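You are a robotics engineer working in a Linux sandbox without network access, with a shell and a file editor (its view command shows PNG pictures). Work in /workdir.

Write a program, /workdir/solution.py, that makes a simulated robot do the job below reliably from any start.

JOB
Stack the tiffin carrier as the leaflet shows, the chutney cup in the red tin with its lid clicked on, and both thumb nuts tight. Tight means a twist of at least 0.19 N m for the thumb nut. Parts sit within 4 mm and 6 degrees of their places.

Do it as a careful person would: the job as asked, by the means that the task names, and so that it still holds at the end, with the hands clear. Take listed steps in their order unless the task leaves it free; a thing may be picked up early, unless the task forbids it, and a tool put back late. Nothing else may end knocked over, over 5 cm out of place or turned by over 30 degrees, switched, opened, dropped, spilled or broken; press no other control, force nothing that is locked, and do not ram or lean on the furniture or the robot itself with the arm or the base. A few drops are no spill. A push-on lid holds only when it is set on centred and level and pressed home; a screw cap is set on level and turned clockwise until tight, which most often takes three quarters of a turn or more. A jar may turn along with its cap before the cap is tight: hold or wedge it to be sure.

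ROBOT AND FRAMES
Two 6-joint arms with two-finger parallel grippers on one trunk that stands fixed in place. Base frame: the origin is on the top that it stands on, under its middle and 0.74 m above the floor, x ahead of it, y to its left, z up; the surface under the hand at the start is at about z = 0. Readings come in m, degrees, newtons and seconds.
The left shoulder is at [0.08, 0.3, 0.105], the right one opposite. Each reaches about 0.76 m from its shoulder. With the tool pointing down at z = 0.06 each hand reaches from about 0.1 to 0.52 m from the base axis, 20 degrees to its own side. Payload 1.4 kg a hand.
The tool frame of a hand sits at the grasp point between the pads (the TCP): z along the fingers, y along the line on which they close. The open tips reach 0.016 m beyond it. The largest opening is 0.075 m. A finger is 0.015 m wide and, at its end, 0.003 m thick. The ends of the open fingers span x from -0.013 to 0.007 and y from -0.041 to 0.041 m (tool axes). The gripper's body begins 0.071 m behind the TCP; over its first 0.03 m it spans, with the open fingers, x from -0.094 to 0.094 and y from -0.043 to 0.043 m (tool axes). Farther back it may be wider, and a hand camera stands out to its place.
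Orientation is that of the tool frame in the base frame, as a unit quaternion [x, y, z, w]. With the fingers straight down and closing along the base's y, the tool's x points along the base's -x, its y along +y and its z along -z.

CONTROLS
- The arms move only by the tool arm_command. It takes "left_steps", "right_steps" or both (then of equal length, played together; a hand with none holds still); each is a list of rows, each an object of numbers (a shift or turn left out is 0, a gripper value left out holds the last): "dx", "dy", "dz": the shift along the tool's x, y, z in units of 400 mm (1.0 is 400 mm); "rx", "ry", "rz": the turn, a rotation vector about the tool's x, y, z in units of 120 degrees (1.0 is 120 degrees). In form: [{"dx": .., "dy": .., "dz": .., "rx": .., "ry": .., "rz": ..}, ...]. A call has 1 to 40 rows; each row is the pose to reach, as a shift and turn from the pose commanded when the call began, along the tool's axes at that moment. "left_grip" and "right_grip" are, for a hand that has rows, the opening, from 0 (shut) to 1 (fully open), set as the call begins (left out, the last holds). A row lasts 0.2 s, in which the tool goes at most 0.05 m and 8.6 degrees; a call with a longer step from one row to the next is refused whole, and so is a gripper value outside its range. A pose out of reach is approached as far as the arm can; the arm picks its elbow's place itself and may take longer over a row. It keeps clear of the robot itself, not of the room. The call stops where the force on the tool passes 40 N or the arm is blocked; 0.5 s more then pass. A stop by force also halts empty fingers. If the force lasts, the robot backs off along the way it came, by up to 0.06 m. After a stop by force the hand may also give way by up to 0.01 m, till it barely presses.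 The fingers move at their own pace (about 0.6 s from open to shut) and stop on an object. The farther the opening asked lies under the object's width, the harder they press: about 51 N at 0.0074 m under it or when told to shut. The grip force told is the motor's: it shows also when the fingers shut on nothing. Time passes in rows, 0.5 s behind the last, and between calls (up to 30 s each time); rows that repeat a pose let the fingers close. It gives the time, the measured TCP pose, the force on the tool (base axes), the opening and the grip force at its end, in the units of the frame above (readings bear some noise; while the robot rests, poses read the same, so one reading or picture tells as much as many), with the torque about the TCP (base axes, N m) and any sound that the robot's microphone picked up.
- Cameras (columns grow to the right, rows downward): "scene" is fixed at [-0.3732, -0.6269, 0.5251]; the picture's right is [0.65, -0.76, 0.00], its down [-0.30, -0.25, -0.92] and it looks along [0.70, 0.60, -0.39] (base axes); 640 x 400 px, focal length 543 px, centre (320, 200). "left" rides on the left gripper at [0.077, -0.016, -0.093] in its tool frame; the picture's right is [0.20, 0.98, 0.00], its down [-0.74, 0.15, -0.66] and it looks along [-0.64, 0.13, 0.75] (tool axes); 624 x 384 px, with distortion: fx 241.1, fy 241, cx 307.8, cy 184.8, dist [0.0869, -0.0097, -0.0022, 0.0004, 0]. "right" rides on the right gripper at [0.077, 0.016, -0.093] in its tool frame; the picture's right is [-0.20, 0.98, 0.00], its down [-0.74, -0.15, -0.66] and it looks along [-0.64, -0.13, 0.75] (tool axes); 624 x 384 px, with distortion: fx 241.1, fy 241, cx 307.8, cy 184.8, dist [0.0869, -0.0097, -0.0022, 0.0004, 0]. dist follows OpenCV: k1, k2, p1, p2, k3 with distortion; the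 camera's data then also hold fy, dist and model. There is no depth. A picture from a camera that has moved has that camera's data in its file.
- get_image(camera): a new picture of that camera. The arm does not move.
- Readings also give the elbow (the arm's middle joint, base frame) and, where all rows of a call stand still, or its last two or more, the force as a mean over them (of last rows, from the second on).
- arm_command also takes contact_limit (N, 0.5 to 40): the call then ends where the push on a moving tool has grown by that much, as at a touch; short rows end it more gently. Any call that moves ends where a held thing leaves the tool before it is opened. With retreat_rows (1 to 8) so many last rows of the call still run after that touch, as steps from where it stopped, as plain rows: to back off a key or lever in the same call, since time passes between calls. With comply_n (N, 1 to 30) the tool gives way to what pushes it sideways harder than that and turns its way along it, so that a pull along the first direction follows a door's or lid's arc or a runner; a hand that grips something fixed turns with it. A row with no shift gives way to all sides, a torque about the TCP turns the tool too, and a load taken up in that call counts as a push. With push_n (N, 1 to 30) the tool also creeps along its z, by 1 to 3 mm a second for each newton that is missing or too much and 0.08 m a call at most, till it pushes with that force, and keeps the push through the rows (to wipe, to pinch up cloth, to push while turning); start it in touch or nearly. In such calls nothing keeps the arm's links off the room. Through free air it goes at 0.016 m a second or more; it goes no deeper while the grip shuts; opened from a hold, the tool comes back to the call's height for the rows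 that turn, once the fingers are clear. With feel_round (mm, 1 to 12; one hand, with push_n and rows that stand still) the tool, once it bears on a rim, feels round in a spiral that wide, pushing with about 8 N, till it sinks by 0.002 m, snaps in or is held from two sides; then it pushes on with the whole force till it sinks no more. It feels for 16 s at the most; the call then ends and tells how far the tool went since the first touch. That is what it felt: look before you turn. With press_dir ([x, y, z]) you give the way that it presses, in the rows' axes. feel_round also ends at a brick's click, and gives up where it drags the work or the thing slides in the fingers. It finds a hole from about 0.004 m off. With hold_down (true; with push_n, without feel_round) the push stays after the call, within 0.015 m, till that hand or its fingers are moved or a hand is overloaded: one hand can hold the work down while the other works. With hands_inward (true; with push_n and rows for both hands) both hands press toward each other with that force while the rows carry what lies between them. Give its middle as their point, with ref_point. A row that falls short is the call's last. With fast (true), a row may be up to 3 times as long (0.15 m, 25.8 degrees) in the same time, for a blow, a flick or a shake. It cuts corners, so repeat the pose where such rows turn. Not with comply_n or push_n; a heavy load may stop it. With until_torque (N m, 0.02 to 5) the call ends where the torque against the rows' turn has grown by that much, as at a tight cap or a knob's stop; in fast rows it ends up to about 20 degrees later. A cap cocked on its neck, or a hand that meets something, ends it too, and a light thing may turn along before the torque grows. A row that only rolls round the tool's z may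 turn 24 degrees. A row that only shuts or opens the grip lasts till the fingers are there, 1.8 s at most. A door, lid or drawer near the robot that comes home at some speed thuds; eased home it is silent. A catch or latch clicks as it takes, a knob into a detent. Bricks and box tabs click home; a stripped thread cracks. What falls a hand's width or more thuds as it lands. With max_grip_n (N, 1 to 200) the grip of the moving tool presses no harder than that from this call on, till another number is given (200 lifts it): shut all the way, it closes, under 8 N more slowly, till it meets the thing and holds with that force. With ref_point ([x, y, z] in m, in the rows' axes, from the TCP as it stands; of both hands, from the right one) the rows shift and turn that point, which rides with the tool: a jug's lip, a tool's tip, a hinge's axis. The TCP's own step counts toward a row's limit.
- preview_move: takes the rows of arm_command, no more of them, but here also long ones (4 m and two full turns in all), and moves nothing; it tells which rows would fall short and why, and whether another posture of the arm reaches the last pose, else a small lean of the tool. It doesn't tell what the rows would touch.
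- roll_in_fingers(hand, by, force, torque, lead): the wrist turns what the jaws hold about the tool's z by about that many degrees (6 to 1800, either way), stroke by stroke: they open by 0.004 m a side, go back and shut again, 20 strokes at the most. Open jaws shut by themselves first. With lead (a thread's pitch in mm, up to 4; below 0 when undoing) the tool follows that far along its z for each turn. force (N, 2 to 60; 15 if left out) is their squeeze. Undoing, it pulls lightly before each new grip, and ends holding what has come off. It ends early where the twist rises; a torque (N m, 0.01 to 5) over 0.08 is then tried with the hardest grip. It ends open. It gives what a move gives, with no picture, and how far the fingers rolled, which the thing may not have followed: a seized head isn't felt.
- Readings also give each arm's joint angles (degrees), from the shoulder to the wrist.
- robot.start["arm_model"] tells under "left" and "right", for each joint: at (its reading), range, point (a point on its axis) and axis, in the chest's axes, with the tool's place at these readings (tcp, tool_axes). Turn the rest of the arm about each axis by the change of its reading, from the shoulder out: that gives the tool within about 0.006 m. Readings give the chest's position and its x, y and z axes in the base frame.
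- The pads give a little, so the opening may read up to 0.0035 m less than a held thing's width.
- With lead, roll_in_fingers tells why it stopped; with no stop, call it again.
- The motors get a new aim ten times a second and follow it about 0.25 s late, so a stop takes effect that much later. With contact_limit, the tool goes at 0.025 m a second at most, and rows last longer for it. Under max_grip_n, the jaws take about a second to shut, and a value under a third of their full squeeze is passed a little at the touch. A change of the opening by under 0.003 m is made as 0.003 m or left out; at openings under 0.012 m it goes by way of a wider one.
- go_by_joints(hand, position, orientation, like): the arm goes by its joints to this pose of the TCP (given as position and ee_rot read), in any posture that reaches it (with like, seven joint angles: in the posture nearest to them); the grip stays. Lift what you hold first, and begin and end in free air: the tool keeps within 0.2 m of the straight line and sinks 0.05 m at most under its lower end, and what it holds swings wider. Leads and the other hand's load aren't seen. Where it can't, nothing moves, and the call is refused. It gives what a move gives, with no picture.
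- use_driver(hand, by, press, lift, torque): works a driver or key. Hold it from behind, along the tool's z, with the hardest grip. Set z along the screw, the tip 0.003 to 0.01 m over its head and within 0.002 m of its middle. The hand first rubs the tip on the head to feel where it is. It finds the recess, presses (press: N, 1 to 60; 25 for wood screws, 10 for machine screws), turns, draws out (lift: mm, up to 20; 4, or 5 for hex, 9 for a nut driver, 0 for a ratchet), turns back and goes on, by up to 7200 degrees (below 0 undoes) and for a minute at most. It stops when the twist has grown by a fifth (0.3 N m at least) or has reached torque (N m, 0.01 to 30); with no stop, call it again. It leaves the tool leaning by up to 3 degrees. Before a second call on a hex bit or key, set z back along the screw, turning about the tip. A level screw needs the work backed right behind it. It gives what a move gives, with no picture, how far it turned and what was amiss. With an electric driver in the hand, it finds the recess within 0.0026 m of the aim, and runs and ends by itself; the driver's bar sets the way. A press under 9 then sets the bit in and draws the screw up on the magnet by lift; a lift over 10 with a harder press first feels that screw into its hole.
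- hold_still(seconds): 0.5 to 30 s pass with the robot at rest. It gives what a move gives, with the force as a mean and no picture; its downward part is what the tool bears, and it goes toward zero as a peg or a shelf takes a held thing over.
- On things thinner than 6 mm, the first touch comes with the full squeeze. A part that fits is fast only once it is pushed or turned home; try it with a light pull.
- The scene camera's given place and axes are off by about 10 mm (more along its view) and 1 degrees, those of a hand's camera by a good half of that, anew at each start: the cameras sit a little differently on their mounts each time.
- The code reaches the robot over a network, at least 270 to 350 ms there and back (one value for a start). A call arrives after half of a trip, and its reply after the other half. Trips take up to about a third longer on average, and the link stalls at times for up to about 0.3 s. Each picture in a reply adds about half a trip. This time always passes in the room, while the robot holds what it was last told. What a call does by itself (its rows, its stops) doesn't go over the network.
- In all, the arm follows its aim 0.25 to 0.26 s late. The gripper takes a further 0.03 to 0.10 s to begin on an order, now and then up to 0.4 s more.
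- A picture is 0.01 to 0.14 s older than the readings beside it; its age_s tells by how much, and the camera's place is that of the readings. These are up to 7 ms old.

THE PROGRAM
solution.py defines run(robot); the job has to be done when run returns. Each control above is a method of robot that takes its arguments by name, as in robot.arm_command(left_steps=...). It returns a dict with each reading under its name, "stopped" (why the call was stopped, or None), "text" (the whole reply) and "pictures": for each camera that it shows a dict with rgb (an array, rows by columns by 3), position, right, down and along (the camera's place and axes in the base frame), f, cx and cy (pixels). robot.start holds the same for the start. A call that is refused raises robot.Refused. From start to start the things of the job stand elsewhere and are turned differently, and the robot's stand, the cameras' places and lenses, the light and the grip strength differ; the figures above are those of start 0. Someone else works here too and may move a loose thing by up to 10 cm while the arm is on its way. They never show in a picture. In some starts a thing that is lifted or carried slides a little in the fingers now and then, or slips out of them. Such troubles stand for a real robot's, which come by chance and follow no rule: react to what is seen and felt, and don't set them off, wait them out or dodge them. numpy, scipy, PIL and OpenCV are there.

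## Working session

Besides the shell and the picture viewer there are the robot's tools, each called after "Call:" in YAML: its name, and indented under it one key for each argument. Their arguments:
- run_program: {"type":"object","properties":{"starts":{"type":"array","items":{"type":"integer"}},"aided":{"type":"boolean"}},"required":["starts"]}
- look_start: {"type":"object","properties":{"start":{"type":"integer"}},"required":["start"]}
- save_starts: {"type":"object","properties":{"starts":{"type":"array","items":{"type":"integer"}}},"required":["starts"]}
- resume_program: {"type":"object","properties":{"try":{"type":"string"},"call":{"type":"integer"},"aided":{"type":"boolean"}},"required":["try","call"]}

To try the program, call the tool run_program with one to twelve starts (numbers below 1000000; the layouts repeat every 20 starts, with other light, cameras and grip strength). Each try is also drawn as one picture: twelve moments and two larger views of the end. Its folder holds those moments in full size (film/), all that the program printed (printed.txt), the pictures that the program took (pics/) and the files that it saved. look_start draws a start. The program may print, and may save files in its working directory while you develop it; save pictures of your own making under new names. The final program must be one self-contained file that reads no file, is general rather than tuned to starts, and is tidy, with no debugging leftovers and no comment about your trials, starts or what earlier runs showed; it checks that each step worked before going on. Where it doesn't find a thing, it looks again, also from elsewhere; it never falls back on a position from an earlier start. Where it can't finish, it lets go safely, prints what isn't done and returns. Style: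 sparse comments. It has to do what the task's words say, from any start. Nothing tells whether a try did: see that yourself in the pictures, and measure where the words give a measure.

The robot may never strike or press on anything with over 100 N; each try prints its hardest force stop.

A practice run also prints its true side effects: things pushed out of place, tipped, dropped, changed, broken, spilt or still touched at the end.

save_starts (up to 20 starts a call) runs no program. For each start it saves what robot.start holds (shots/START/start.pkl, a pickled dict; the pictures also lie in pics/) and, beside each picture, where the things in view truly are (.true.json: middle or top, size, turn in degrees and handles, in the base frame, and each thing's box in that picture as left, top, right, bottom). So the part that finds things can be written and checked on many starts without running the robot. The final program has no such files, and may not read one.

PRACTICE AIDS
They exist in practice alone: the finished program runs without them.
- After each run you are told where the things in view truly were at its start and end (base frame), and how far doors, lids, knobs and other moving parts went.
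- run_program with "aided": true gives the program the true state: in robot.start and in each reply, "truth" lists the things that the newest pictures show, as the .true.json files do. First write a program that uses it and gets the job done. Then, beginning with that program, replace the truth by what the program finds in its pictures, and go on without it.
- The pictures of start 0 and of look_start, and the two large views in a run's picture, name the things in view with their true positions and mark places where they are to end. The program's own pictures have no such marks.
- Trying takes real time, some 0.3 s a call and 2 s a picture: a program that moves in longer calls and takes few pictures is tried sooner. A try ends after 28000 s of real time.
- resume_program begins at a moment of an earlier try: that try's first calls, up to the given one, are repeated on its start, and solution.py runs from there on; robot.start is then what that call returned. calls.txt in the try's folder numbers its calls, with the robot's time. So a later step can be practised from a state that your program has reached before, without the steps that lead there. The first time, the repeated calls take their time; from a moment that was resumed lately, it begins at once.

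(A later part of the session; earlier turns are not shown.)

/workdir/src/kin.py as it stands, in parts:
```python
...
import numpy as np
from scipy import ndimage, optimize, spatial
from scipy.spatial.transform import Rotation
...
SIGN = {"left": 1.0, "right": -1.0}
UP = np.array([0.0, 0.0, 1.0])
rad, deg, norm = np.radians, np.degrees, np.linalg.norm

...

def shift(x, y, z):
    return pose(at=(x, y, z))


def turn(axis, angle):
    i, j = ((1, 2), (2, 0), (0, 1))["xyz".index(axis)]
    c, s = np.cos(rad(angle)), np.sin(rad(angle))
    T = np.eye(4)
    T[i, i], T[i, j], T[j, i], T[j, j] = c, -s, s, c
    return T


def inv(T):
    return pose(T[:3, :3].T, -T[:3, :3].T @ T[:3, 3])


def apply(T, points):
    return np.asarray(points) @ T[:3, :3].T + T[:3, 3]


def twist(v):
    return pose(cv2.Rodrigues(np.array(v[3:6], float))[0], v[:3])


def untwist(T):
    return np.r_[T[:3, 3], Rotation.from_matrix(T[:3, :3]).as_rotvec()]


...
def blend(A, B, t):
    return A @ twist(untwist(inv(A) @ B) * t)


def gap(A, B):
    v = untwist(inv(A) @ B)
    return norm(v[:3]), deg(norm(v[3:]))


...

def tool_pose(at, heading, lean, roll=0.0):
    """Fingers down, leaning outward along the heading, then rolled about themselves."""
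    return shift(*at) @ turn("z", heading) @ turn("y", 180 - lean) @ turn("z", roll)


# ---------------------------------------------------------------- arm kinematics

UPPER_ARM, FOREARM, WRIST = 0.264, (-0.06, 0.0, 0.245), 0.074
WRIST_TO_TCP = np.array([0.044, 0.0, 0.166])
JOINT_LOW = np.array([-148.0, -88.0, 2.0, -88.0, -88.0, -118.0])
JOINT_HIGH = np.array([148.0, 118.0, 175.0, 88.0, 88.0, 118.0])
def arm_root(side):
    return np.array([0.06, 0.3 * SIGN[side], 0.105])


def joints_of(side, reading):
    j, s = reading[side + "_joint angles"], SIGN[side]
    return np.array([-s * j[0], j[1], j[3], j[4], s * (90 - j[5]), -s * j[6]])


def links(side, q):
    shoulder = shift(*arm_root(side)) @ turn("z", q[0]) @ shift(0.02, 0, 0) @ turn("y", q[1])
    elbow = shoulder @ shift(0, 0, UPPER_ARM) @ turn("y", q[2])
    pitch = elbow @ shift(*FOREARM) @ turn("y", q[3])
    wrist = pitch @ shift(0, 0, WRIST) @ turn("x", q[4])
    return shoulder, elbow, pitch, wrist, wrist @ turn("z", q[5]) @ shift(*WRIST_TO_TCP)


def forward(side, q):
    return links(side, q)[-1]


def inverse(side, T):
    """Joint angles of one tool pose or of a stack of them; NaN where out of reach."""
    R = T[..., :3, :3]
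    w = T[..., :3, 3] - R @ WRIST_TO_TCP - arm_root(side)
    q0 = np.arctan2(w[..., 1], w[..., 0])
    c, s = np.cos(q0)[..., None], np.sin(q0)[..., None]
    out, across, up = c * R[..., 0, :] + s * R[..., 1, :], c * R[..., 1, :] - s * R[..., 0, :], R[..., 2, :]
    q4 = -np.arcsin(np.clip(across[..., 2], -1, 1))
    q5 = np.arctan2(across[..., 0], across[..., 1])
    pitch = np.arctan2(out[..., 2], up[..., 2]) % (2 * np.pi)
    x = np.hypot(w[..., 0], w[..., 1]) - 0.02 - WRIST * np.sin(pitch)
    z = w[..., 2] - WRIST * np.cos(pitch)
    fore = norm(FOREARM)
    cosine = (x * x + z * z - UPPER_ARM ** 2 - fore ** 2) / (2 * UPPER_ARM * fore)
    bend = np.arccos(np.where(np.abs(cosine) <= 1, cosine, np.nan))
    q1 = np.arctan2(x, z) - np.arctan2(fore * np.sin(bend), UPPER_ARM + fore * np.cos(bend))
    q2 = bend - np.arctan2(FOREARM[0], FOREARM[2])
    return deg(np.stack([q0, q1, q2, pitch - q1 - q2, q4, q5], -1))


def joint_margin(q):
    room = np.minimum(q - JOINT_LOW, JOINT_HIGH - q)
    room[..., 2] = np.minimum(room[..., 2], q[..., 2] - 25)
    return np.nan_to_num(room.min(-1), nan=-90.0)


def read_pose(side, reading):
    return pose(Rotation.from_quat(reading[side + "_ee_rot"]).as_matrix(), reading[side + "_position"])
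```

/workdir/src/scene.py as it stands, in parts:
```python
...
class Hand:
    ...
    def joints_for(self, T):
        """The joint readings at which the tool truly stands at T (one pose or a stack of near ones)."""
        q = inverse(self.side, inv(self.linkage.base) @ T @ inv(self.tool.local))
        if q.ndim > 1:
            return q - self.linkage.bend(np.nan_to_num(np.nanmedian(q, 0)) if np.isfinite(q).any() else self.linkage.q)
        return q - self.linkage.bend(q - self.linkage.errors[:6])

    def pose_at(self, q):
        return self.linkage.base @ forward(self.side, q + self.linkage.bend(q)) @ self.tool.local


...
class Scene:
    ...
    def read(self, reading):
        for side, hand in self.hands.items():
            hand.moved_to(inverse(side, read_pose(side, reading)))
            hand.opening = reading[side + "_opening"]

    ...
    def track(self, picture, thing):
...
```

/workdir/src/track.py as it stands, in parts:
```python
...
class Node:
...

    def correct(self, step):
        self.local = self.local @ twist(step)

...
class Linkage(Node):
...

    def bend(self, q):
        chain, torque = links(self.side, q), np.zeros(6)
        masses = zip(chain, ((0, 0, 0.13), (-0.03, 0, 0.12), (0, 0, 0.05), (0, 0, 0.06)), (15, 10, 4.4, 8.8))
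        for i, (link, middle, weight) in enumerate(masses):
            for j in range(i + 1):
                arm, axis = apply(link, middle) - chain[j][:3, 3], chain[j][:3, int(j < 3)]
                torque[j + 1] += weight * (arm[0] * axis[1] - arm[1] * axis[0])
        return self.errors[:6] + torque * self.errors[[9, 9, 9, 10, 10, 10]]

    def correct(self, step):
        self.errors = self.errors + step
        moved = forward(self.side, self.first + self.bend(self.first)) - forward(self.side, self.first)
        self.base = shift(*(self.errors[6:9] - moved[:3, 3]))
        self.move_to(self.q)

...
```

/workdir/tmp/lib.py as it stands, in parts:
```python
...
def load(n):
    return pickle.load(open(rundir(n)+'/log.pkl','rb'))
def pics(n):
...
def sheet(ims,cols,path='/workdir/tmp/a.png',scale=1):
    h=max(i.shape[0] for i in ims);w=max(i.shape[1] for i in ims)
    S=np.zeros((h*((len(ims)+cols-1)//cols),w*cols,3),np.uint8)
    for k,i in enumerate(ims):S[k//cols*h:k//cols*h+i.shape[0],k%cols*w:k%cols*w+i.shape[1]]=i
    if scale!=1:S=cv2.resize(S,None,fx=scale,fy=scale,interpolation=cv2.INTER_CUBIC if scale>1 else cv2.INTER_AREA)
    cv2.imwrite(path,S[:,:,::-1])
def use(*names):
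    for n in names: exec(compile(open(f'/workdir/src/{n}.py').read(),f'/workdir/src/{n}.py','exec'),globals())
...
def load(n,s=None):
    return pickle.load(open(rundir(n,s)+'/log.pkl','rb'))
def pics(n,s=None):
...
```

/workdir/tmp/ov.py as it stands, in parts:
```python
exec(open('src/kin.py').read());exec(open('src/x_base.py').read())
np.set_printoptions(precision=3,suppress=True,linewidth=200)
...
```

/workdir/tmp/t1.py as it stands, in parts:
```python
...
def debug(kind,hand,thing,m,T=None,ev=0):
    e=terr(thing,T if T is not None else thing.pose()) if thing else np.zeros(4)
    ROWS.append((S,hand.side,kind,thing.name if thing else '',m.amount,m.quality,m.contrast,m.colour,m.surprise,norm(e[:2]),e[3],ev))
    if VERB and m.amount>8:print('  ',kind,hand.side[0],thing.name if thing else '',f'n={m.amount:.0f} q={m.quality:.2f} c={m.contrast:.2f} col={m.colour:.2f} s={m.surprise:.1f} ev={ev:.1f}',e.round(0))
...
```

View /workdir/start0/pics/000_scene.png

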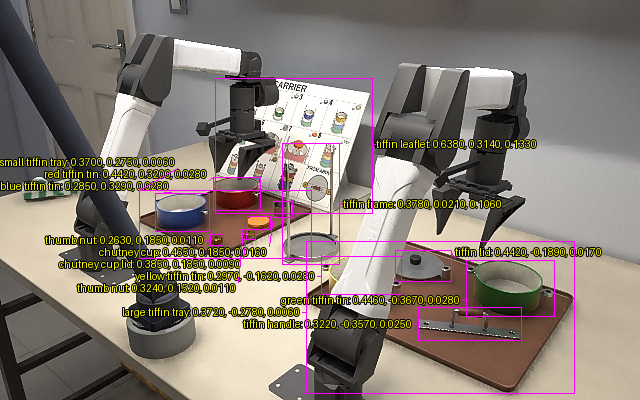

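```bash
cd /workdir; export OMP_NUM_THREADS=1; cat > tmp/t.py <<'E'
import pickle,numpy as np
L=pickle.load(open('tmp/layouts.pkl','rb'))
for k in sorted(L):
    print(k,' '.join(f"{t['name'].replace('tiffin ','').replace('chutney ','').replace('thumb ','').replace(' tin','').replace(' ','')}:{t['centre'][0]*100:.0f},{t['centre'][1]*100:.0f}"+(f"/{t['yaw']:.0f}" if 'frame' in t['name'] else '') for t in L[k] if 'tray' not in t['name'] or 'mould' in t['name']))
for t in L[0]:print(t)
E
python tmp/t.py; ls runs | head -50; ls pics shots | head -80
```

```text
0 frame:38,2/180 green:45,-37 blue:28,33 yellow:30,-16 red:44,32 cup:46,18 lid:44,-19 handle:32,-36 cuplid:38,18 nut:32,15 nut:26,18 leaflet:64,31
1 frame:43,-7/178 green:43,-46 blue:30,22 yellow:30,-28 red:44,22 cup:46,8 lid:44,-29 handle:29,-46 cuplid:38,8 nut:32,8 nut:28,7 leaflet:64,25 roticloth:21,63
2 frame:41,2/-110 green:44,-37 blue:30,32 yellow:30,-19 red:44,32 cup:48,19 lid:44,-19 handle:30,-37 cuplid:38,18 nut:28,21 nut:24,16 leaflet:64,29 mouldcap:51,8
3 frame:36,-9/-85 green:44,-48 blue:30,21 yellow:30,-31 red:44,20 cup:46,7 lid:43,-28 handle:30,-49 cuplid:38,7 nut:31,7 nut:25,8 leaflet:64,22 roticloth:21,63
4 frame:27,-7/79 green:34,-47 blue:20,22 yellow:20,-29 red:34,22 cup:36,8 lid:34,-29 handle:20,-47 cuplid:29,8 nut:22,11 nut:14,6 leaflet:54,24
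5 frame:29,-2/-11 green:40,-40 blue:23,27 yellow:25,-22 red:39,27 cup:44,12 lid:39,-22 handle:25,-40 cuplid:34,14 nut:27,14 nut:21,14 leaflet:59,26
6 frame:31,1/101 green:44,-38 blue:30,32 yellow:28,-19 red:44,32 cup:49,20 lid:47,-17 handle:30,-38 cuplid:38,18 nut:32,18 nut:26,18 leaflet:64,32
7 frame:32,-13/149 green:39,-52 blue:25,17 yellow:24,-38 red:39,17 cup:44,3 lid:42,-35 handle:24,-55 cuplid:34,4 nut:25,0 nut:19,2 leaflet:59,12 roticloth:16,58
8 frame:39,-8/-11 green:44,-47 blue:30,24 yellow:30,-29 red:44,22 cup:46,8 lid:44,-29 handle:32,-47 cuplid:38,8 nut:33,12 nut:26,8 leaflet:64,20 roticloth:21,63
9 frame:29,2/-5 green:40,-35 blue:25,32 yellow:23,-20 red:39,32 cup:42,18 lid:38,-18 handle:26,-37 cuplid:33,17 leaflet:60,36 nut:27,18 nut:22,16 kulfimould:49,29 mouldtray:55,25
10 frame:40,-3/92 green:44,-42 blue:30,27 yellow:30,-24 red:44,27 cup:46,14 lid:46,-26 handle:31,-41 cuplid:38,14 nut:32,14 nut:24,14 leaflet:64,33 roticloth:21,68
11 frame:28,-10/-83 green:39,-47 blue:23,26 yellow:25,-29 red:40,20 cup:42,6 lid:39,-29 handle:30,-47 cuplid:34,8 nut:24,6 nut:21,11 leaflet:60,20 roticloth:16,63
12 frame:32,-9/-31 green:44,-47 blue:30,22 yellow:30,-29 red:44,22 cup:45,8 lid:44,-29 handle:14,-37 cuplid:38,8 nut:32,8 nut:28,6 leaflet:64,20 roticloth:21,63
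13 frame:35,2/111 green:38,-38 blue:25,32 yellow:25,-19 red:39,32 cup:42,18 lid:41,-16 handle:24,-37 cuplid:34,18 nut:25,20 nut:23,15 leaflet:59,32
14 frame:42,-8/159 green:44,-47 blue:30,22 yellow:30,-29 red:44,22 cup:49,9 lid:44,-29 handle:30,-47 cuplid:38,8 nut:32,8 nut:26,8 leaflet:65,27 roticloth:21,63
15 frame:36,-8/-81 green:44,-50 blue:28,21 yellow:29,-31 red:44,22 cup:46,6 lid:48,-30 handle:30,-49 cuplid:38,8 leaflet:64,23 roticloth:21,63 nut:32,10 nut:26,8 lidknob:54,-31
16 frame:40,-18/-147 green:44,-57 blue:28,16 yellow:30,-39 red:44,12 cup:49,-4 lid:44,-39 handle:30,-57 cuplid:38,-2 nut:32,-2 nut:25,-3 leaflet:65,13 roticloth:21,53
17 frame:24,-19/176 green:39,-57 blue:25,12 yellow:25,-39 red:39,12 cup:42,-2 lid:39,-39 handle:28,-57 cuplid:34,-2 nut:26,0 nut:21,-5 leaflet:59,5 roticloth:16,53
18 frame:27,-13/3 green:39,-53 blue:25,17 yellow:23,-32 red:39,17 cup:44,4 lid:41,-32 handle:31,-50 cuplid:34,4 nut:27,4 nut:21,1 leaflet:59,17 roticloth:16,58
19 frame:29,-12/175 green:46,-50 blue:30,17 yellow:27,-33 red:44,17 cup:46,4 lid:44,-33 handle:31,-53 cuplid:38,4 nut:32,2 nut:25,2 leaflet:64,17 roticloth:21,58
{'name': 'tiffin frame', 'centre': [0.378, 0.021, 0.106], 'size': [0.154, 0.116, 0.213], 'yaw': 180.0, 'tilt': 0, 'foot_top_z': [0.0, 0.213], 'box': [282, 143, 339, 264]}
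{'name': 'green tiffin tin', 'centre': [0.446, -0.367, 0.028], 'size': [0.149, 0.11, 0.048], 'yaw': -85.0, 'tilt': 0, 'foot_top_z': [0.004, 0.052], 'box': [466, 260, 554, 316]}
{'name': 'blue tiffin tin', 'centre': [0.285, 0.329, 0.028], 'size': [0.149, 0.11, 0.048], 'yaw': -75.0, 'tilt': 0, 'foot_top_z': [0.004, 0.052], 'box': [155, 193, 209, 231]}
{'name': 'yellow tiffin tin', 'centre': [0.297, -0.162, 0.028], 'size': [0.149, 0.11, 0.048], 'yaw': -76.0, 'tilt': 0, 'foot_top_z': [0.004, 0.052], 'box': [321, 256, 401, 294]}
{'name': 'red tiffin tin', 'centre': [0.442, 0.32, 0.028], 'size': [0.149, 0.11, 0.048], 'yaw': -84.0, 'tilt': 0, 'foot_top_z': [0.004, 0.052], 'box': [213, 177, 260, 210]}
{'name': 'chutney cup', 'centre': [0.465, 0.185, 0.016], 'size': [0.044, 0.044, 0.024], 'yaw': -90.0, 'tilt': 0, 'foot_top_z': [0.004, 0.028], 'box': [273, 201, 292, 217]}
{'name': 'tiffin lid', 'centre': [0.442, -0.189, 0.017], 'size': [0.149, 0.11, 0.025], 'yaw': -93.0, 'tilt': 0, 'foot_top_z': [0.004, 0.029], 'box': [395, 250, 451, 281]}
{'name': 'tiffin handle', 'centre': [0.322, -0.357, 0.025], 'size': [0.156, 0.022, 0.041], 'yaw': -61.0, 'tilt': 0, 'foot_top_z': [0.004, 0.045], 'box': [418, 307, 521, 340]}
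{'name': 'chutney cup lid', 'centre': [0.385, 0.185, 0.009], 'size': [0.051, 0.051, 0.01], 'yaw': -90.0, 'tilt': 0, 'foot_top_z': [0.004, 0.014], 'box': [247, 216, 270, 229]}
{'name': 'thumb nut', 'centre': [0.324, 0.152, 0.011], 'size': [0.027, 0.026, 0.014], 'yaw': 136.0, 'tilt': 0, 'foot_top_z': [0.004, 0.019], 'box': [242, 229, 255, 239]}
{'name': 'thumb nut', 'centre': [0.263, 0.185, 0.011], 'size': [0.027, 0.026, 0.014], 'yaw': -90.0, 'tilt': 0, 'foot_top_z': [0.004, 0.019], 'box': [210, 234, 223, 245]}
{'name': 'small tiffin tray', 'centre': [0.37, 0.275, 0.006], 'size': [0.28, 0.3, 0.012], 'yaw': -90.0, 'tilt': 0, 'foot_top_z': [0.0, 0.012], 'box': [139, 190, 311, 258]}
{'name': 'large tiffin tray', 'centre': [0.372, -0.278, 0.006], 'size': [0.37, 0.3, 0.012], 'yaw': -89.0, 'tilt': 0, 'foot_top_z': [0.0, 0.012], 'box': [306, 241, 574, 393]}
{'name': 'tiffin leaflet', 'centre': [0.638, 0.314, 0.133], 'size': [0.42, 0.193, 0.265], 'yaw': -90.0, 'tilt': 0, 'foot_top_z': [0.0, 0.265], 'box': [215, 78, 372, 213]}
002_start1
003_start0
004_start2
005_start0
005_start1
005_start12
005_start15
005_start16
005_start17
005_start19
005_start3
005_start4
005_start5
005_start7
005_start9
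006_start2
007_start2
008_start2
pics:

shots:
0
1
10
100
101
102
103
104
105
106
107
108
109
11
110
111
112
113
114
115
116
117
118
119
12
120
121
122
123
124
125
126
127
128
129
13
130
131
132
133
134
14
140
15
16
160
17
18
180
19
2
200
220
3
4
5
6
7
8
9
```

```bash
cd /workdir; export OMP_NUM_THREADS=1; cat > tmp/t.py <<'E'
exec(open('tmp/lib.py').read())
P=[p for p in pics(4) if p['cam']!='scene']
print(len(P))
sheet([cv2.resize(p['rgb'],None,fx=.75,fy=.75,interpolation=cv2.INTER_AREA) for p in P[2:18]],4)
E
python tmp/t.py; ls runs/004_start2 runs/004_start2/film
```

```text
27
runs/004_start2:
calls.txt
film
film.png
log.pkl
pics
printed.txt
solution.py

runs/004_start2/film:
00_0s.png
01_14s.png
02_21s.png
03_34s.png
04_46s.png
05_61s.png
06_67s.png
07_80s.png
08_92s.png
09_107s.png
10_114s.png
11_128s.png
```

View /workdir/tmp/a.png

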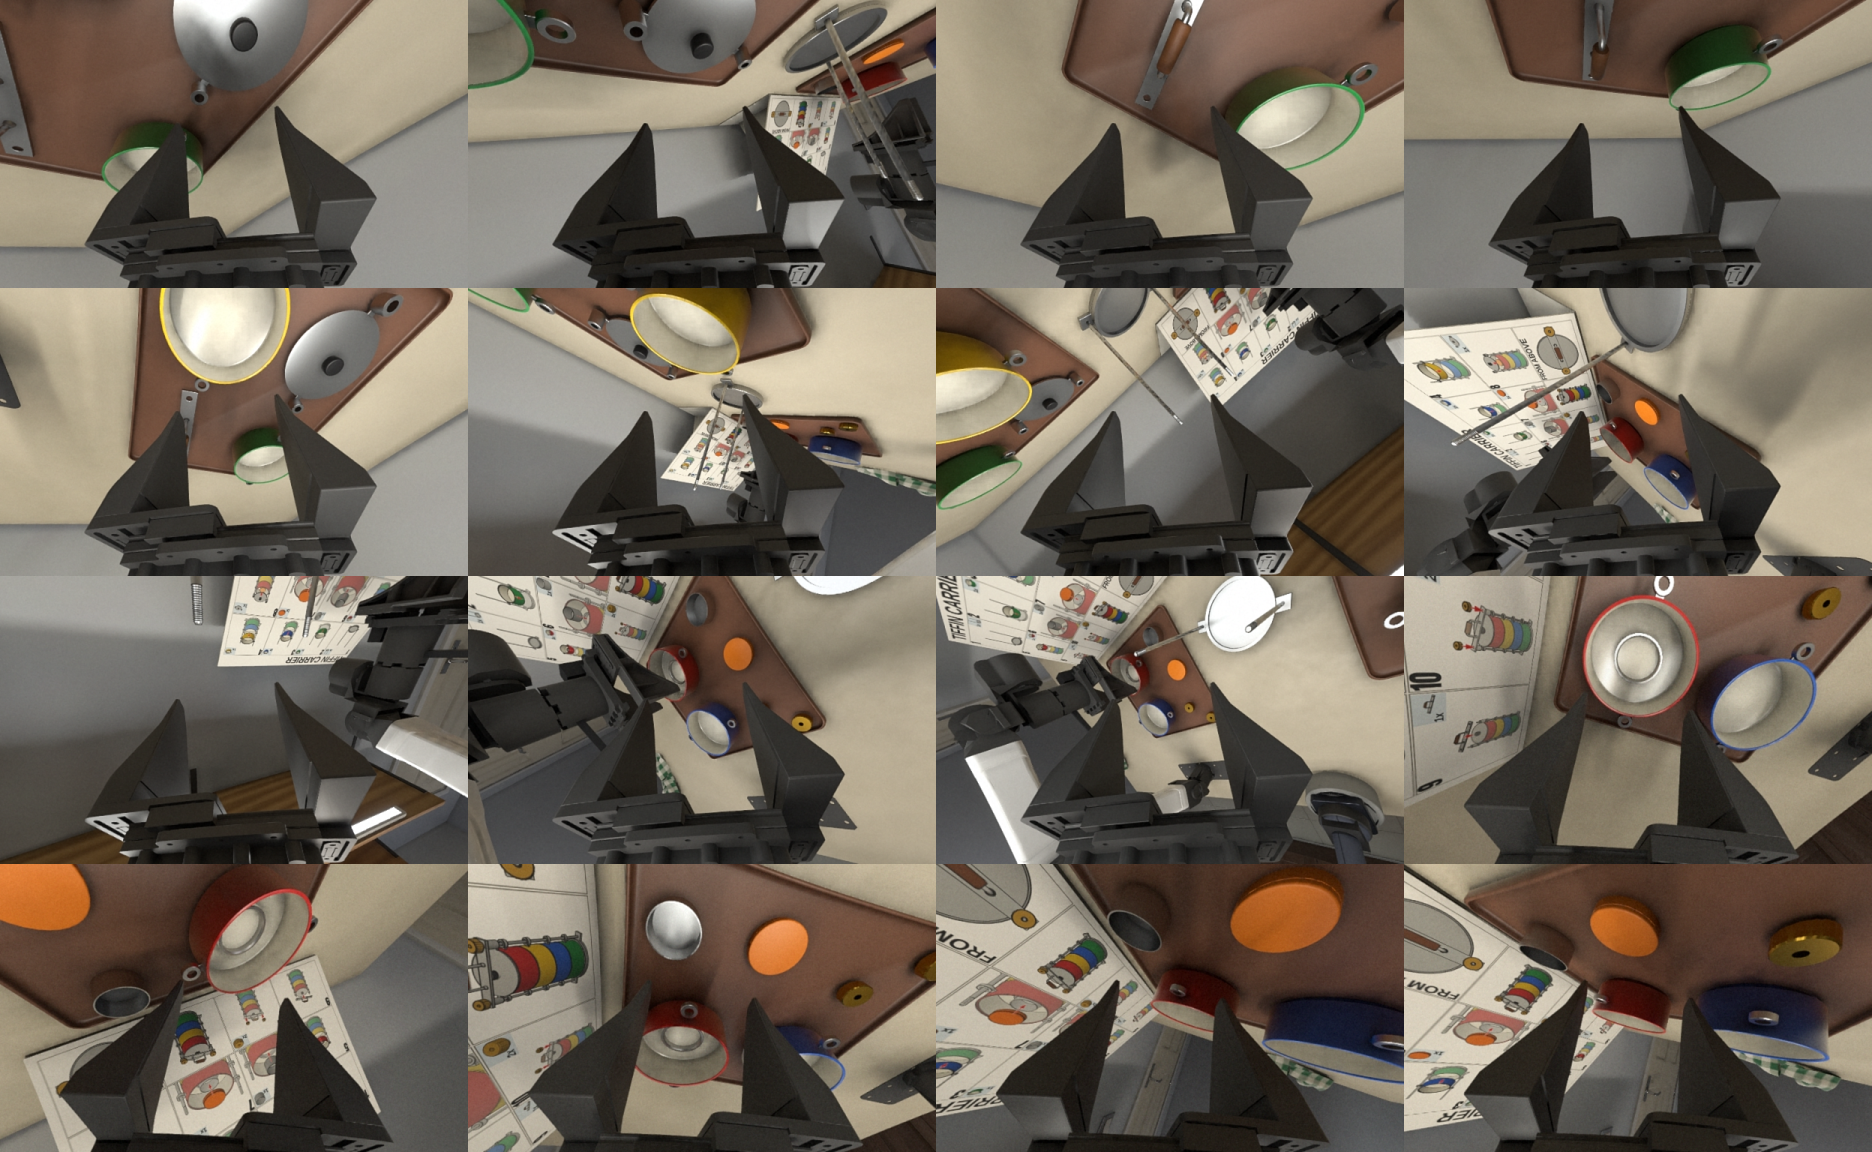

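```bash
cd /workdir; export OMP_NUM_THREADS=1; python - <<'E'
import re
s=open('src/kin.py').read()
old=s[s.index('def shift(x, y, z):'):s.index('def twist(v):')]
new='''def shift(x, y, z):
    T = np.zeros(np.broadcast(x, y, z).shape + (4, 4)) + np.eye(4)
    T[..., 0, 3], T[..., 1, 3], T[..., 2, 3] = x, y, z
    return T


def turn(axis, angle):
    i, j = ((1, 2), (2, 0), (0, 1))["xyz".index(axis)]
    c, s = np.cos(rad(angle)), np.sin(rad(angle))
    T = np.zeros(np.shape(angle) + (4, 4)) + np.eye(4)
    T[..., i, i], T[..., i, j], T[..., j, i], T[..., j, j] = c, -s, s, c
    return T


def apply(T, points):
    return np.asarray(points) @ T[..., :3, :3].swapaxes(-1, -2) + (T[:3, 3] if T.ndim == 2 else T[..., None, :3, 3])


'''
s=s.replace(old,new)
s=s.replace("rad, deg, norm = np.radians, np.degrees, np.linalg.norm","rad, deg, norm, inv = np.radians, np.degrees, np.linalg.norm, np.linalg.inv")
old=s[s.index('def tool_pose('):s.index('# ---------------------------------------------------------------- arm kin')]
new='''def raised(T, by):
    return shift(0, 0, by) @ T


def leaning(lean):
    """Fingers down, leaning toward x about the line on which they close."""
    return turn("y", 180 - lean)


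'''
s=s.replace(old,new)
old=s[s.index('def joints_of('):s.index('def forward(')]
new='''def links(side, q):
    shoulder = shift(*arm_root(side)) @ turn("z", q[..., 0]) @ shift(0.02, 0, 0) @ turn("y", q[..., 1])
    elbow = shoulder @ shift(0, 0, UPPER_ARM) @ turn("y", q[..., 2])
    pitch = elbow @ shift(*FOREARM) @ turn("y", q[..., 3])
    wrist = pitch @ shift(0, 0, WRIST) @ turn("x", q[..., 4])
    return shoulder, elbow, pitch, wrist, wrist @ turn("z", q[..., 5]) @ shift(*WRIST_TO_TCP)


'''
s=s.replace(old,new)
s=s.replace('''def joint_margin(q):''','''def joint_rates(side, q):
    """The twist of the tool, in its own frame, for a radian of each joint."""
    back = inv(forward(side, q))
    return np.array([untwist(back @ T) for T in forward(side, q + deg(1e-5) * np.eye(6))]).T / 1e-5


def joint_margin(q):''')
open('src/kin.py','w').write(s)

s=open('src/track.py').read()
old=s[s.index('    def bend(self, q):'):s.index('    def correct(self, step):\n        self.errors')]
new='''    def bend(self, q):
        chain, torque = links(self.side, q), np.zeros(q.shape)
        masses = zip(chain, ((0, 0, 0.13), (-0.03, 0, 0.12), (0, 0, 0.05), (0, 0, 0.06)), (15, 10, 4.4, 8.8))
        for i, (link, middle, weight) in enumerate(masses):
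            for j in range(i + 1):
                arm, axis = link @ (*middle, 1) - chain[j][..., 3], chain[j][..., int(j < 3)]
                torque[..., j + 1] += weight * (arm[..., 0] * axis[..., 1] - arm[..., 1] * axis[..., 0])
        return self.errors[:6] + torque * self.errors[[9, 9, 9, 10, 10, 10]]

'''
s=s.replace(old,new)
open('src/track.py','w').write(s)

s=open('src/scene.py').read()
old=s[s.index('        """The joint readings at which'):s.index('    def pose_at(')]
new='''        """The joint readings at which the tool truly stands at T."""
        q = inverse(self.side, inv(self.linkage.base) @ T @ inv(self.tool.local))
        return q - self.linkage.bend(q - self.linkage.errors[:6])

'''
s=s.replace(old,new)
open('src/scene.py','w').write(s)

s=open('src/shapes.py').read()
s+='''
    def distance(self, points):
        distance = np.full(len(points), np.inf)
        for back, outer, inner, low, high in self.tubes:
            x, y, z = apply(back, points).T
            across = np.hypot(x, y)
            across, along = np.maximum(across - outer, inner - across), np.maximum(z - high, low - z)
            distance = np.minimum(distance, np.hypot(across.clip(0), along.clip(0)))
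        for planes in self.hulls:
            distance = np.minimum(distance, (points @ planes[:, :3].T + planes[:, 3]).max(1))
        return distance
'''
open('src/shapes.py','w').write(s)
E
time python tmp/t1.py "[1,17]"; python - <<'E'
exec(open('tmp/lib.py').read());use('kin')
for q in [[0,-5,95,82,0,0],[0,-15,85,82,0,0],[-25,-15,85,82,0,0],[30,-20,87,82,30,-100],[0,-15,85,82,35,-100],[-15,-10,85,82,-35,100],[-42,-5,85,80,-35,100]]:
    print(q,forward('left',np.array(q,float))[:3,3],forward('left',np.array(q,float))[:3,2])
L=load(8)
print(L[3][2]['text'])
print({k:v for k,v in L[3][2].items() if k not in('text','pictures')})
E
```

```text
1 [4.5 4.3 1.5 1.2] [2.1 2.1 0.7 0.7] ['second thumb nut']
17 [1.6 1.  1.4 0.4] [1.2 0.6 0.8 0.2] ['handle']
[5.86 7.51 2.35 0.92 0.8  0.79 3.08 5.38 2.41 4.68 3.1  3.16]
[0, -5, 95, 82, 0, 0] [0.2918 0.3    0.1842] [ 0.1392  0.     -0.9903]
[0, -15, 85, 82, 0, 0] [0.2952 0.3    0.2676] [ 0.4695  0.     -0.8829]
[-25, -15, 85, 82, 0, 0] [0.2732 0.2006 0.2676] [ 0.4255 -0.1984 -0.8829]
[30, -20, 87, 82, 30, -100] [0.3275 0.3153 0.3399] [ 0.6363 -0.21   -0.7423]
[0, -15, 85, 82, 35, -100] [0.315  0.1693 0.3403] [ 0.3846 -0.5736 -0.7233]
[-15, -10, 85, 82, -35, 100] [0.3591 0.3552 0.3189] [ 0.4576  0.4712 -0.754 ]
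[-42, -5, 85, 80, -35, 100] [0.3692 0.1975 0.2983] [ 0.592   0.2388 -0.7698]
time_s: 12.9
left_position: [0.3983, 0.2932, 0.1105]
left_ee_rot: [-0.004, 1.0, -0.007, -0.004]
left_contact_force: [-0.7, -0.3, -0.1]
left_torque: [-0.02, -0.01, 0.0]
left_opening: 0.075
left_grip_force: 0.0
left_joint angles: [0.6, 25.1, 0.0, 77.2, 78.1, 89.2, 1.1]
left_elbow: [0.1918, 0.2991, 0.3439]
right_position: [0.4552, -0.3984, 0.2195]
right_ee_rot: [0.279, 0.907, -0.102, 0.298]
right_contact_force: [0.9, -0.2, -0.8]
right_torque: [0.0, 0.01, 0.01]
right_opening: 0.075
right_grip_force: 0.1
right_joint angles: [-9.8, 10.4, 0.0, 75.8, 60.0, 105.3, 19.7]
right_elbow: [0.127, -0.3121, 0.365]
right joints allow a turn about the tool's z of: [100.0, -140.0]
chest position: [-0.0001, -0.0, 0.1051]
chest axes: [[1.0, 0.0, 0.0], [0.0, 1.0, 0.0], [0.0, 0.0, 1.0]]
{'stopped': None, 'time_s': 12.9, 'left_position': [0.3983, 0.2932, 0.1105], 'left_ee_rot': [-0.004, 1.0, -0.007, -0.004], 'left_contact_force': [-0.7, -0.3, -0.1], 'left_torque': [-0.02, -0.01, 0.0], 'left_opening': 0.075, 'left_grip_force': 0.0, 'left_joint angles': [0.6, 25.1, 0.0, 77.2, 78.1, 89.2, 1.1], 'left_elbow': [0.1918, 0.2991, 0.3439], 'right_position': [0.4552, -0.3984, 0.2195], 'right_ee_rot': [0.279, 0.907, -0.102, 0.298], 'right_contact_force': [0.9, -0.2, -0.8], 'right_torque': [0.0, 0.01, 0.01], 'right_opening': 0.075, 'right_grip_force': 0.1, 'right_joint angles': [-9.8, 10.4, 0.0, 75.8, 60.0, 105.3, 19.7], 'right_elbow': [0.127, -0.3121, 0.365], "right joints allow a turn about the tool's z of": [100.0, -140.0], 'chest position': [-0.0001, -0.0, 0.1051], 'chest axes': [[1.0, 0.0, 0.0], [0.0, 1.0, 0.0], [0.0, 0.0, 1.0]], 'truth': [{'name': 'tiffin frame', 'centre': [0.407, 0.02, 0.106], 'size': [0.154, 0.116, 0.213],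 'yaw': -110.0, 'tilt': 0, 'foot_top_z': [0.0, 0.213]}, {'name': 'green tiffin tin', 'centre': [0.442, -0.37, 0.028], 'size': [0.149, 0.11, 0.048], 'yaw': -86.0, 'tilt': 0, 'foot_top_z': [0.004, 0.052]}, {'name': 'blue tiffin tin', 'centre': [0.298, 0.32, 0.028], 'size': [0.149, 0.11, 0.048], 'yaw': -95.0, 'tilt': 0, 'foot_top_z': [0.004, 0.052]}, {'name': 'yellow tiffin tin', 'centre': [0.298, -0.192, 0.028], 'size': [0.149, 0.11, 0.048], 'yaw': -93.0, 'tilt': 0, 'foot_top_z': [0.004, 0.052]}, {'name': 'red tiffin tin', 'centre': [0.442, 0.32, 0.028], 'size': [0.149, 0.11, 0.048], 'yaw': -84.0, 'tilt': 0, 'foot_top_z': [0.004, 0.052]}, {'name': 'chutney cup', 'centre': [0.478, 0.192, 0.016], 'size': [0.044, 0.044, 0.024], 'yaw': -63.0, 'tilt': 0, 'foot_top_z': [0.004, 0.028]}, {'name': 'tiffin lid', 'centre': [0.442, -0.192, 0.017], 'size': [0.149, 0.11, 0.025], 'yaw': -94.0, 'tilt': 0, 'foot_top_z': [0.004, 0.029]}, {'name': 'tiffin handle', 'centre': [0.298, -0.37, 0.025], 'size': [0.156, 0.022, 0.041], 'yaw': -82.0, 'tilt': 0, 'foot_top_z': [0.004, 0.045]}, {'name': 'chutney cup lid', 'centre': [0.385, 0.185, 0.009], 'size': [0.051, 0.051, 0.01], 'yaw': -90.0, 'tilt': 0, 'foot_top_z': [0.004, 0.014]}, {'name': 'thumb nut', 'centre': [0.284, 0.207, 0.011], 'size': [0.027, 0.026, 0.014], 'yaw': -80.0, 'tilt': 0, 'foot_top_z': [0.004, 0.019]}, {'name': 'thumb nut', 'centre': [0.24, 0.162, 0.011], 'size': [0.027, 0.026, 0.014], 'yaw': -81.0, 'tilt': 0, 'foot_top_z': [0.004, 0.019]}, {'name': 'small tiffin tray', 'centre': [0.37, 0.275, 0.006], 'size': [0.28, 0.3, 0.012], 'yaw': -90.0, 'tilt': 0, 'foot_top_z': [0.0, 0.012]}, {'name': 'tiffin leaflet', 'centre': [0.64, 0.29, 0.133], 'size': [0.42, 0.193, 0.265], 'yaw': -90.0, 'tilt': 0, 'foot_top_z': [0.0, 0.265]}, {'name':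 'large tiffin tray', 'centre': [0.37, -0.28, 0.006], 'size': [0.37, 0.3, 0.012], 'yaw': -90.0, 'tilt': 0, 'foot_top_z': [0.0, 0.012]}]}
real	0m34.569s
user	0m33.973s
sys	0m0.277s
```

```bash
cd /workdir; export OMP_NUM_THREADS=1; cat > src/arm.py <<'E'


# ---------------------------------------------------------------- moving an arm

LAG = np.array([0.38, 0.98, 0.72, 0.92, 0.82, 0.63])  # degrees by which friction holds each joint back
STIFFNESS = np.array([80.0, 80.0, 80.0, 10.0, 10.0, 10.0])
LEAD = np.array([0.0, 0.0, 0.0, 0.8, 0.8, 0.8])  # rows by which the wrist trails the arm
LEVERS = rad([0.45, 0.45, 0.35, 0.27, 0.25, 0.25])
MARGIN = 0.025
WIDEST = 0.075

# millimetres in the tool frame: z, x of each ball, y beyond the pad, radius
FINGER_BALLS = ((11, (3, -4), 1.5, 3), (0, (3, -5, -13), 2, 3.5), (-15, (2, -7, -16, -25), 3, 4.5),
                (-28, (0, -12, -24, -36), 6, 6.5), (-42, (-2, -17, -32, -47), 10, 9), (-57, (-4, -23, -42, -61), 13, 11))
LINK_BALLS = [np.array(balls) for balls in (
    [(0, 0, z, 0.048) for z in np.linspace(0, UPPER_ARM, 6)],
    [(FOREARM[0], 0, z, 0.045) for z in np.linspace(0.02, FOREARM[2], 6)],
    [(0, 0, 0.04, 0.045), (0, 0, WRIST, 0.045)])]


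class Setback(Exception):
    """A step went wrong, but may be tried again."""


def hand_balls(side, opening):
    balls = [(x, s * (y + 500 * opening), z, r) for s in (-1, 1) for z, xs, y, r in FINGER_BALLS for x in xs]
    balls += [(x, y, -83, 23) for x in (-75, -44, -13) for y in (-26, 0, 26)]
    balls += [(-44, 0, -115, 38), (-44, 0, -150, 38), (80, -16 * SIGN[side], -98, 28), (45, 0, -112, 20), (15, 0, -120, 20)]
    return np.array(balls) / 1000


def placed(balls, T):
    """Balls (x, y, z, radius) as they lie at each of the poses T."""
    centres = apply(T, balls[:, :3])
    return np.concatenate([centres, np.broadcast_to(balls[:, 3:], centres.shape[:-1] + (1,))], -1)


def apart(balls, others):
    between = spatial.distance.cdist(balls[..., :3].reshape(-1, 3), others[:, :3]) - others[:, 3]
    return between.min(1).reshape(balls.shape[:-1]) - balls[..., 3]


def span(a, b):
    return norm((a - b) * LEVERS, axis=-1)


def line(a, b, step):
    return np.linspace(a, b, int(span(a, b) / step) + 2)[1:]


class Arm:
    def __init__(self, robot, scene, side):
        self.robot, self.scene, self.side, self.hand = robot, scene, side, scene.hands[side]
        self.aim, self.reading = read_pose(side, robot.start), robot.start
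        self.bias, self.other = np.zeros(6), None

    @property
    def q(self):
        return self.hand.linkage.q

    def pose(self):
        return self.hand.tool.pose()

    def held(self):
        return next((thing for thing in self.scene.things if thing.parent is self.hand.tool), None)

    def balls(self, q, opening=None, load=None):
        """The arm at each of the joint readings q as balls: first its links, then the hand and its load."""
        chain = [self.hand.linkage.base @ link for link in links(self.side, q + self.hand.linkage.bend(q))]
        tool = hand_balls(self.side, self.hand.opening if opening is None else opening)
        if load is None and self.held():
            load = self.held(), self.held().local
        if load:
            tool = np.r_[tool, placed(load[0].balls, load[1])]
        return np.concatenate([placed(b, T) for b, T in zip(LINK_BALLS + [tool], chain[:3] + chain[4:])], -2)

    def room(self, balls, skip=(), alone=False):
        """For each ball, the way to the nearest obstacle."""
        tool = balls[:, sum(map(len, LINK_BALLS)):]
        room = self.scene.room(balls, skip)
        trunk = np.concatenate([balls[:, :4], np.broadcast_to((*arm_root(self.side)[:2], 0.035, 0.055), balls[:, :1].shape)], 1)
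        own = norm(tool[:, :, None, :3] - trunk[:, None, :, :3], axis=3) - trunk[:, None, :, 3]
        room[:, -tool.shape[1]:] = np.minimum(room[:, -tool.shape[1]:], own.min(2) - tool[..., 3])
        return room if alone else np.minimum(room, apart(balls, self.other.balls(self.other.q)))

    def route(self, goal, opening):
        """Joint readings to pass through on a free way to the goal."""
        start = self.q

        def room(q):
            return self.room(self.balls(q, opening)).min(1)

        def passable(a, b):
            q = line(a, b, 0.008)
            need = np.minimum(ends[0] + 0.15 * span(q, start), ends[1] + 0.15 * span(q, goal)) - 0.002
            return (room(q) >= np.minimum(need, MARGIN)).all()

        ends = room(np.array([start, goal]))
        if passable(start, goal):
            return [goal]
        for scatter in (0.6, 1.0, 1.6, 2.2):
            between = start + RANDOM.uniform(-0.2, 1.2, (400, 1)).clip(0, 1) * (goal - start)
            noise = RANDOM.normal(size=(400, 6)) * scatter * (16, 16, 12, 4, 8, 12) - (0, 10 * scatter, 0, 0, 0, 0)
            noise[:, 3] -= noise[:, 1] + noise[:, 2]
            vias = np.clip(between + noise, JOINT_LOW + 4, JOINT_HIGH - 4)
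            vias = vias[joint_margin(vias) > 3]
            nodes = np.r_[[start, goal], vias[room(vias) > MARGIN][:80]]
            costs, passed = span(nodes[:, None], nodes) + 0.03, set()
            for _ in range(250):
                before, way = sparse.csgraph.dijkstra(costs, indices=1, return_predecessors=True)[1], [0]
                if before[0] < 0:
                    break
                while way[-1] != 1:
                    way.append(before[way[-1]])
                for a, b in zip(way, way[1:]):
                    if (a, b) not in passed and not passable(nodes[a], nodes[b]):
                        costs[a, b] = costs[b, a] = 0
                        break
                    passed.add((a, b))
                else:
                    return list(nodes[way[1:]])
        raise Setback("no free way for the %s arm" % self.side)

    def take(self, reading):
        self.reading = reading
        self.scene.read(reading)
        if reading["stopped"] or "out of reach" in reading["text"]:
            self.find_aim()
            raise Setback("the %s arm was stopped: %s" % (self.side, reading["stopped"] or "out of reach"))

    def find_aim(self):
        """After a stop, the motors' torques tell which pose is commanded."""
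        back = forward(self.side, self.q)[:3, :3].T
        wrench = np.r_[back @ self.reading[self.side + "_contact_force"], back @ self.reading[self.side + "_torque"]]
        self.aim = forward(self.side, self.q - deg(joint_rates(self.side, self.q).T @ wrench / STIFFNESS))

    def send(self, aims, opening=None, **options):
        """Command a row of tool poses, in as many calls as it takes."""
        poses, scale = [self.aim], np.repeat([0.4, rad(120)], 3)
        for T in aims:
            last, (far, angle) = poses[-1], gap(poses[-1], T)
            n = int(max(far / 0.048, angle / 8.3)) + 1
            poses += [blend(last, T, (i + 1) / n) for i in range(n)]
        del poses[0]
        if opening is not None:
            options[self.side + "_grip"] = float(np.clip(opening / WIDEST, 0, 1))
        while poses:
            rows = np.array([untwist(inv(self.aim) @ T) / scale for T in poses[:40]])
            count = int(np.cumprod(np.abs(rows).max(1) < 0.98).sum())
            options[self.side + "_steps"] = [dict(zip(("dx", "dy", "dz", "rx", "ry", "rz"), row)) for row in rows[:count].tolist()]
            self.aim, poses = poses[count - 1], poses[count:]
            self.take(self.robot.arm_command(**options))

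    def give(self, q, force, point):
        """The joints' give under a force (base axes) on a point of the tool."""
        force = forward(self.side, q)[:3, :3].T @ force
        return deg(joint_rates(self.side, q).T @ np.r_[force, np.cross(point, force)] / STIFFNESS)

    def play(self, path, opening=None, **options):
        """Follow joint readings, one a row, aiming beyond them by what friction and the load will take."""
        held, slack, aims = self.held(), np.zeros(6), []
        steps = np.diff(np.r_[[self.q], path, path[-1:]], axis=0)
        for q, step, ahead in zip(path, steps, steps[1:]):
            slack = np.where(np.abs(step) > 0.01, np.sign(step), slack)
            sag = self.give(q, -held.weight * UP, held.local[:3, 3]) if held else 0
            aims.append(np.clip(q + slack * LAG + ahead * LEAD + self.bias - sag, JOINT_LOW - 1, JOINT_HIGH + 1))
        self.send(forward(self.side, np.array(aims)), opening, **options)
        debug("play", self, path[-1], slack)

    def travel(self, goal, opening=None):
        corners = np.array([self.q] + self.route(goal, max(self.hand.opening, opening or 0)))
        along = np.r_[0, np.cumsum(span(corners[1:], corners[:-1]))]
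        t = np.linspace(0, 1, int(along[-1] / 0.026) + 4)[1:]
        t = (t - 0.12 * np.sin(2 * np.pi * t)) * along[-1]
        self.play(np.array([np.interp(np.r_[t, t[-1]], along, joint) for joint in corners.T]).T, opening)

    def joints_for(self, T):
        q = self.hand.joints_for(T)
        if np.min(joint_margin(q)) < 0:
            raise Setback("out of the %s arm's reach" % self.side)
        return q

    def slide(self, T, speed, rest=2, opening=None):
        """Go straight to T; joints that would hardly move are left where they are."""
        start = self.pose()
        far, angle = gap(start, T)
        path = self.joints_for(np.array([blend(start, T, t) for t in np.linspace(0, 1, int(max(far, angle / 300) / speed / 0.2) + 2)[1:]]))
        path = np.where(np.abs(path - self.q).max(0) < 0.06, self.q, path)
        self.play(np.r_[path, [path[-1]] * rest], opening)

    def settle(self, T):
        """Come to T exactly: back off, then return slowly the way that a descent from there goes."""
        goal = self.joints_for(T)
        down = goal - self.hand.joints_for(raised(T, 0.004))
        way = np.where(np.abs(down) > 0.05, np.sign(down), (1, 1, 1, -1, -1, 1))
        back = goal - np.nan_to_num(down) - way * (0.4, 0.4, 0.4, 0.8, 0.8, 0.8)
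        self.play(np.r_[line(self.q, back, 0.012), [back] * 2, np.linspace(back, goal, 8)[1:], [goal] * 3])
        self.bias += np.clip(0.8 * (goal - self.q), -0.7, 0.7)

    def grip(self, opening, force=200):
        self.send([self.aim], opening, max_grip_n=force)
        return self.hand.opening

    def look(self):
        return self.scene.see(self.side, self.robot.get_image(camera=self.side)["pictures"][self.side])
E
python - <<'E'
s=open('/workdir/src/kin.py').read()
s=s.replace("from scipy import ndimage, optimize, spatial","from scipy import ndimage, sparse, spatial")
open('/workdir/src/kin.py','w').write(s)
E
python - <<'E'
exec(open('/workdir/tmp/lib.py').read());use('kin');exec(open('/workdir/src/arm.py').read().split('class Setback')[0])
L=load(8)
# check the wrench -> command relation
for n,k,r,note in L[1:30:3]:
    if not note: continue
    h,c0,c1=note
    q=inverse(h,read_pose(h,r));back=forward(h,q)[:3,:3].T
    w=np.r_[back@r[h+'_contact_force'],back@r[h+'_torque']]
    print((inverse(h,c1)-q).round(2),(-deg(joint_rates(h,q).T@w/STIFFNESS)).round(2))
E
```

```text
[-0.3  -0.97  0.68 -1.07  0.91  0.73] [-0.33  0.15  0.79  5.45  0.98 -0.23]
[ 0.07 -0.37 -0.35 -0.12 -0.05  0.07] [ 0.01 -0.23 -0.15 -0.08  0.09 -0.08]
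[ 0.04 -0.   -0.29 -0.1  -0.12 -0.21] [ 0.12 -0.26 -0.2  -0.43 -0.32  0.04]
[-0.06 -0.28 -0.08 -0.09 -0.04 -0.17] [ 0.16 -0.2   0.15  2.16 -0.42 -0.03]
[ 0.06 -0.22 -0.09 -0.16 -0.1  -0.09] [-0.07 -0.21 -0.06  0.51  0.35 -0.02]
[ 0.09 -0.15 -0.13 -0.04  0.14  0.06] [-0.34  0.08  0.62  4.62  1.12 -0.65]
[ 0.3   0.87  0.77 -0.76  0.72  0.45] [ 0.23  0.83  0.71  1.38 -0.9   0.52]
[ 0.45  0.94  0.81 -0.81  0.88  0.89] [ 0.2   0.37  0.41  1.18 -0.65  0.55]
[ 0.37  1.32  0.38 -0.55  0.92  0.79] [ 0.15  0.58  0.55  1.26 -0.64  0.47]
[-0.11  2.74  3.08 -5.87 -0.76 -0.46] [ 0.16  0.35  0.25 -0.65 -0.91  0.06]
```

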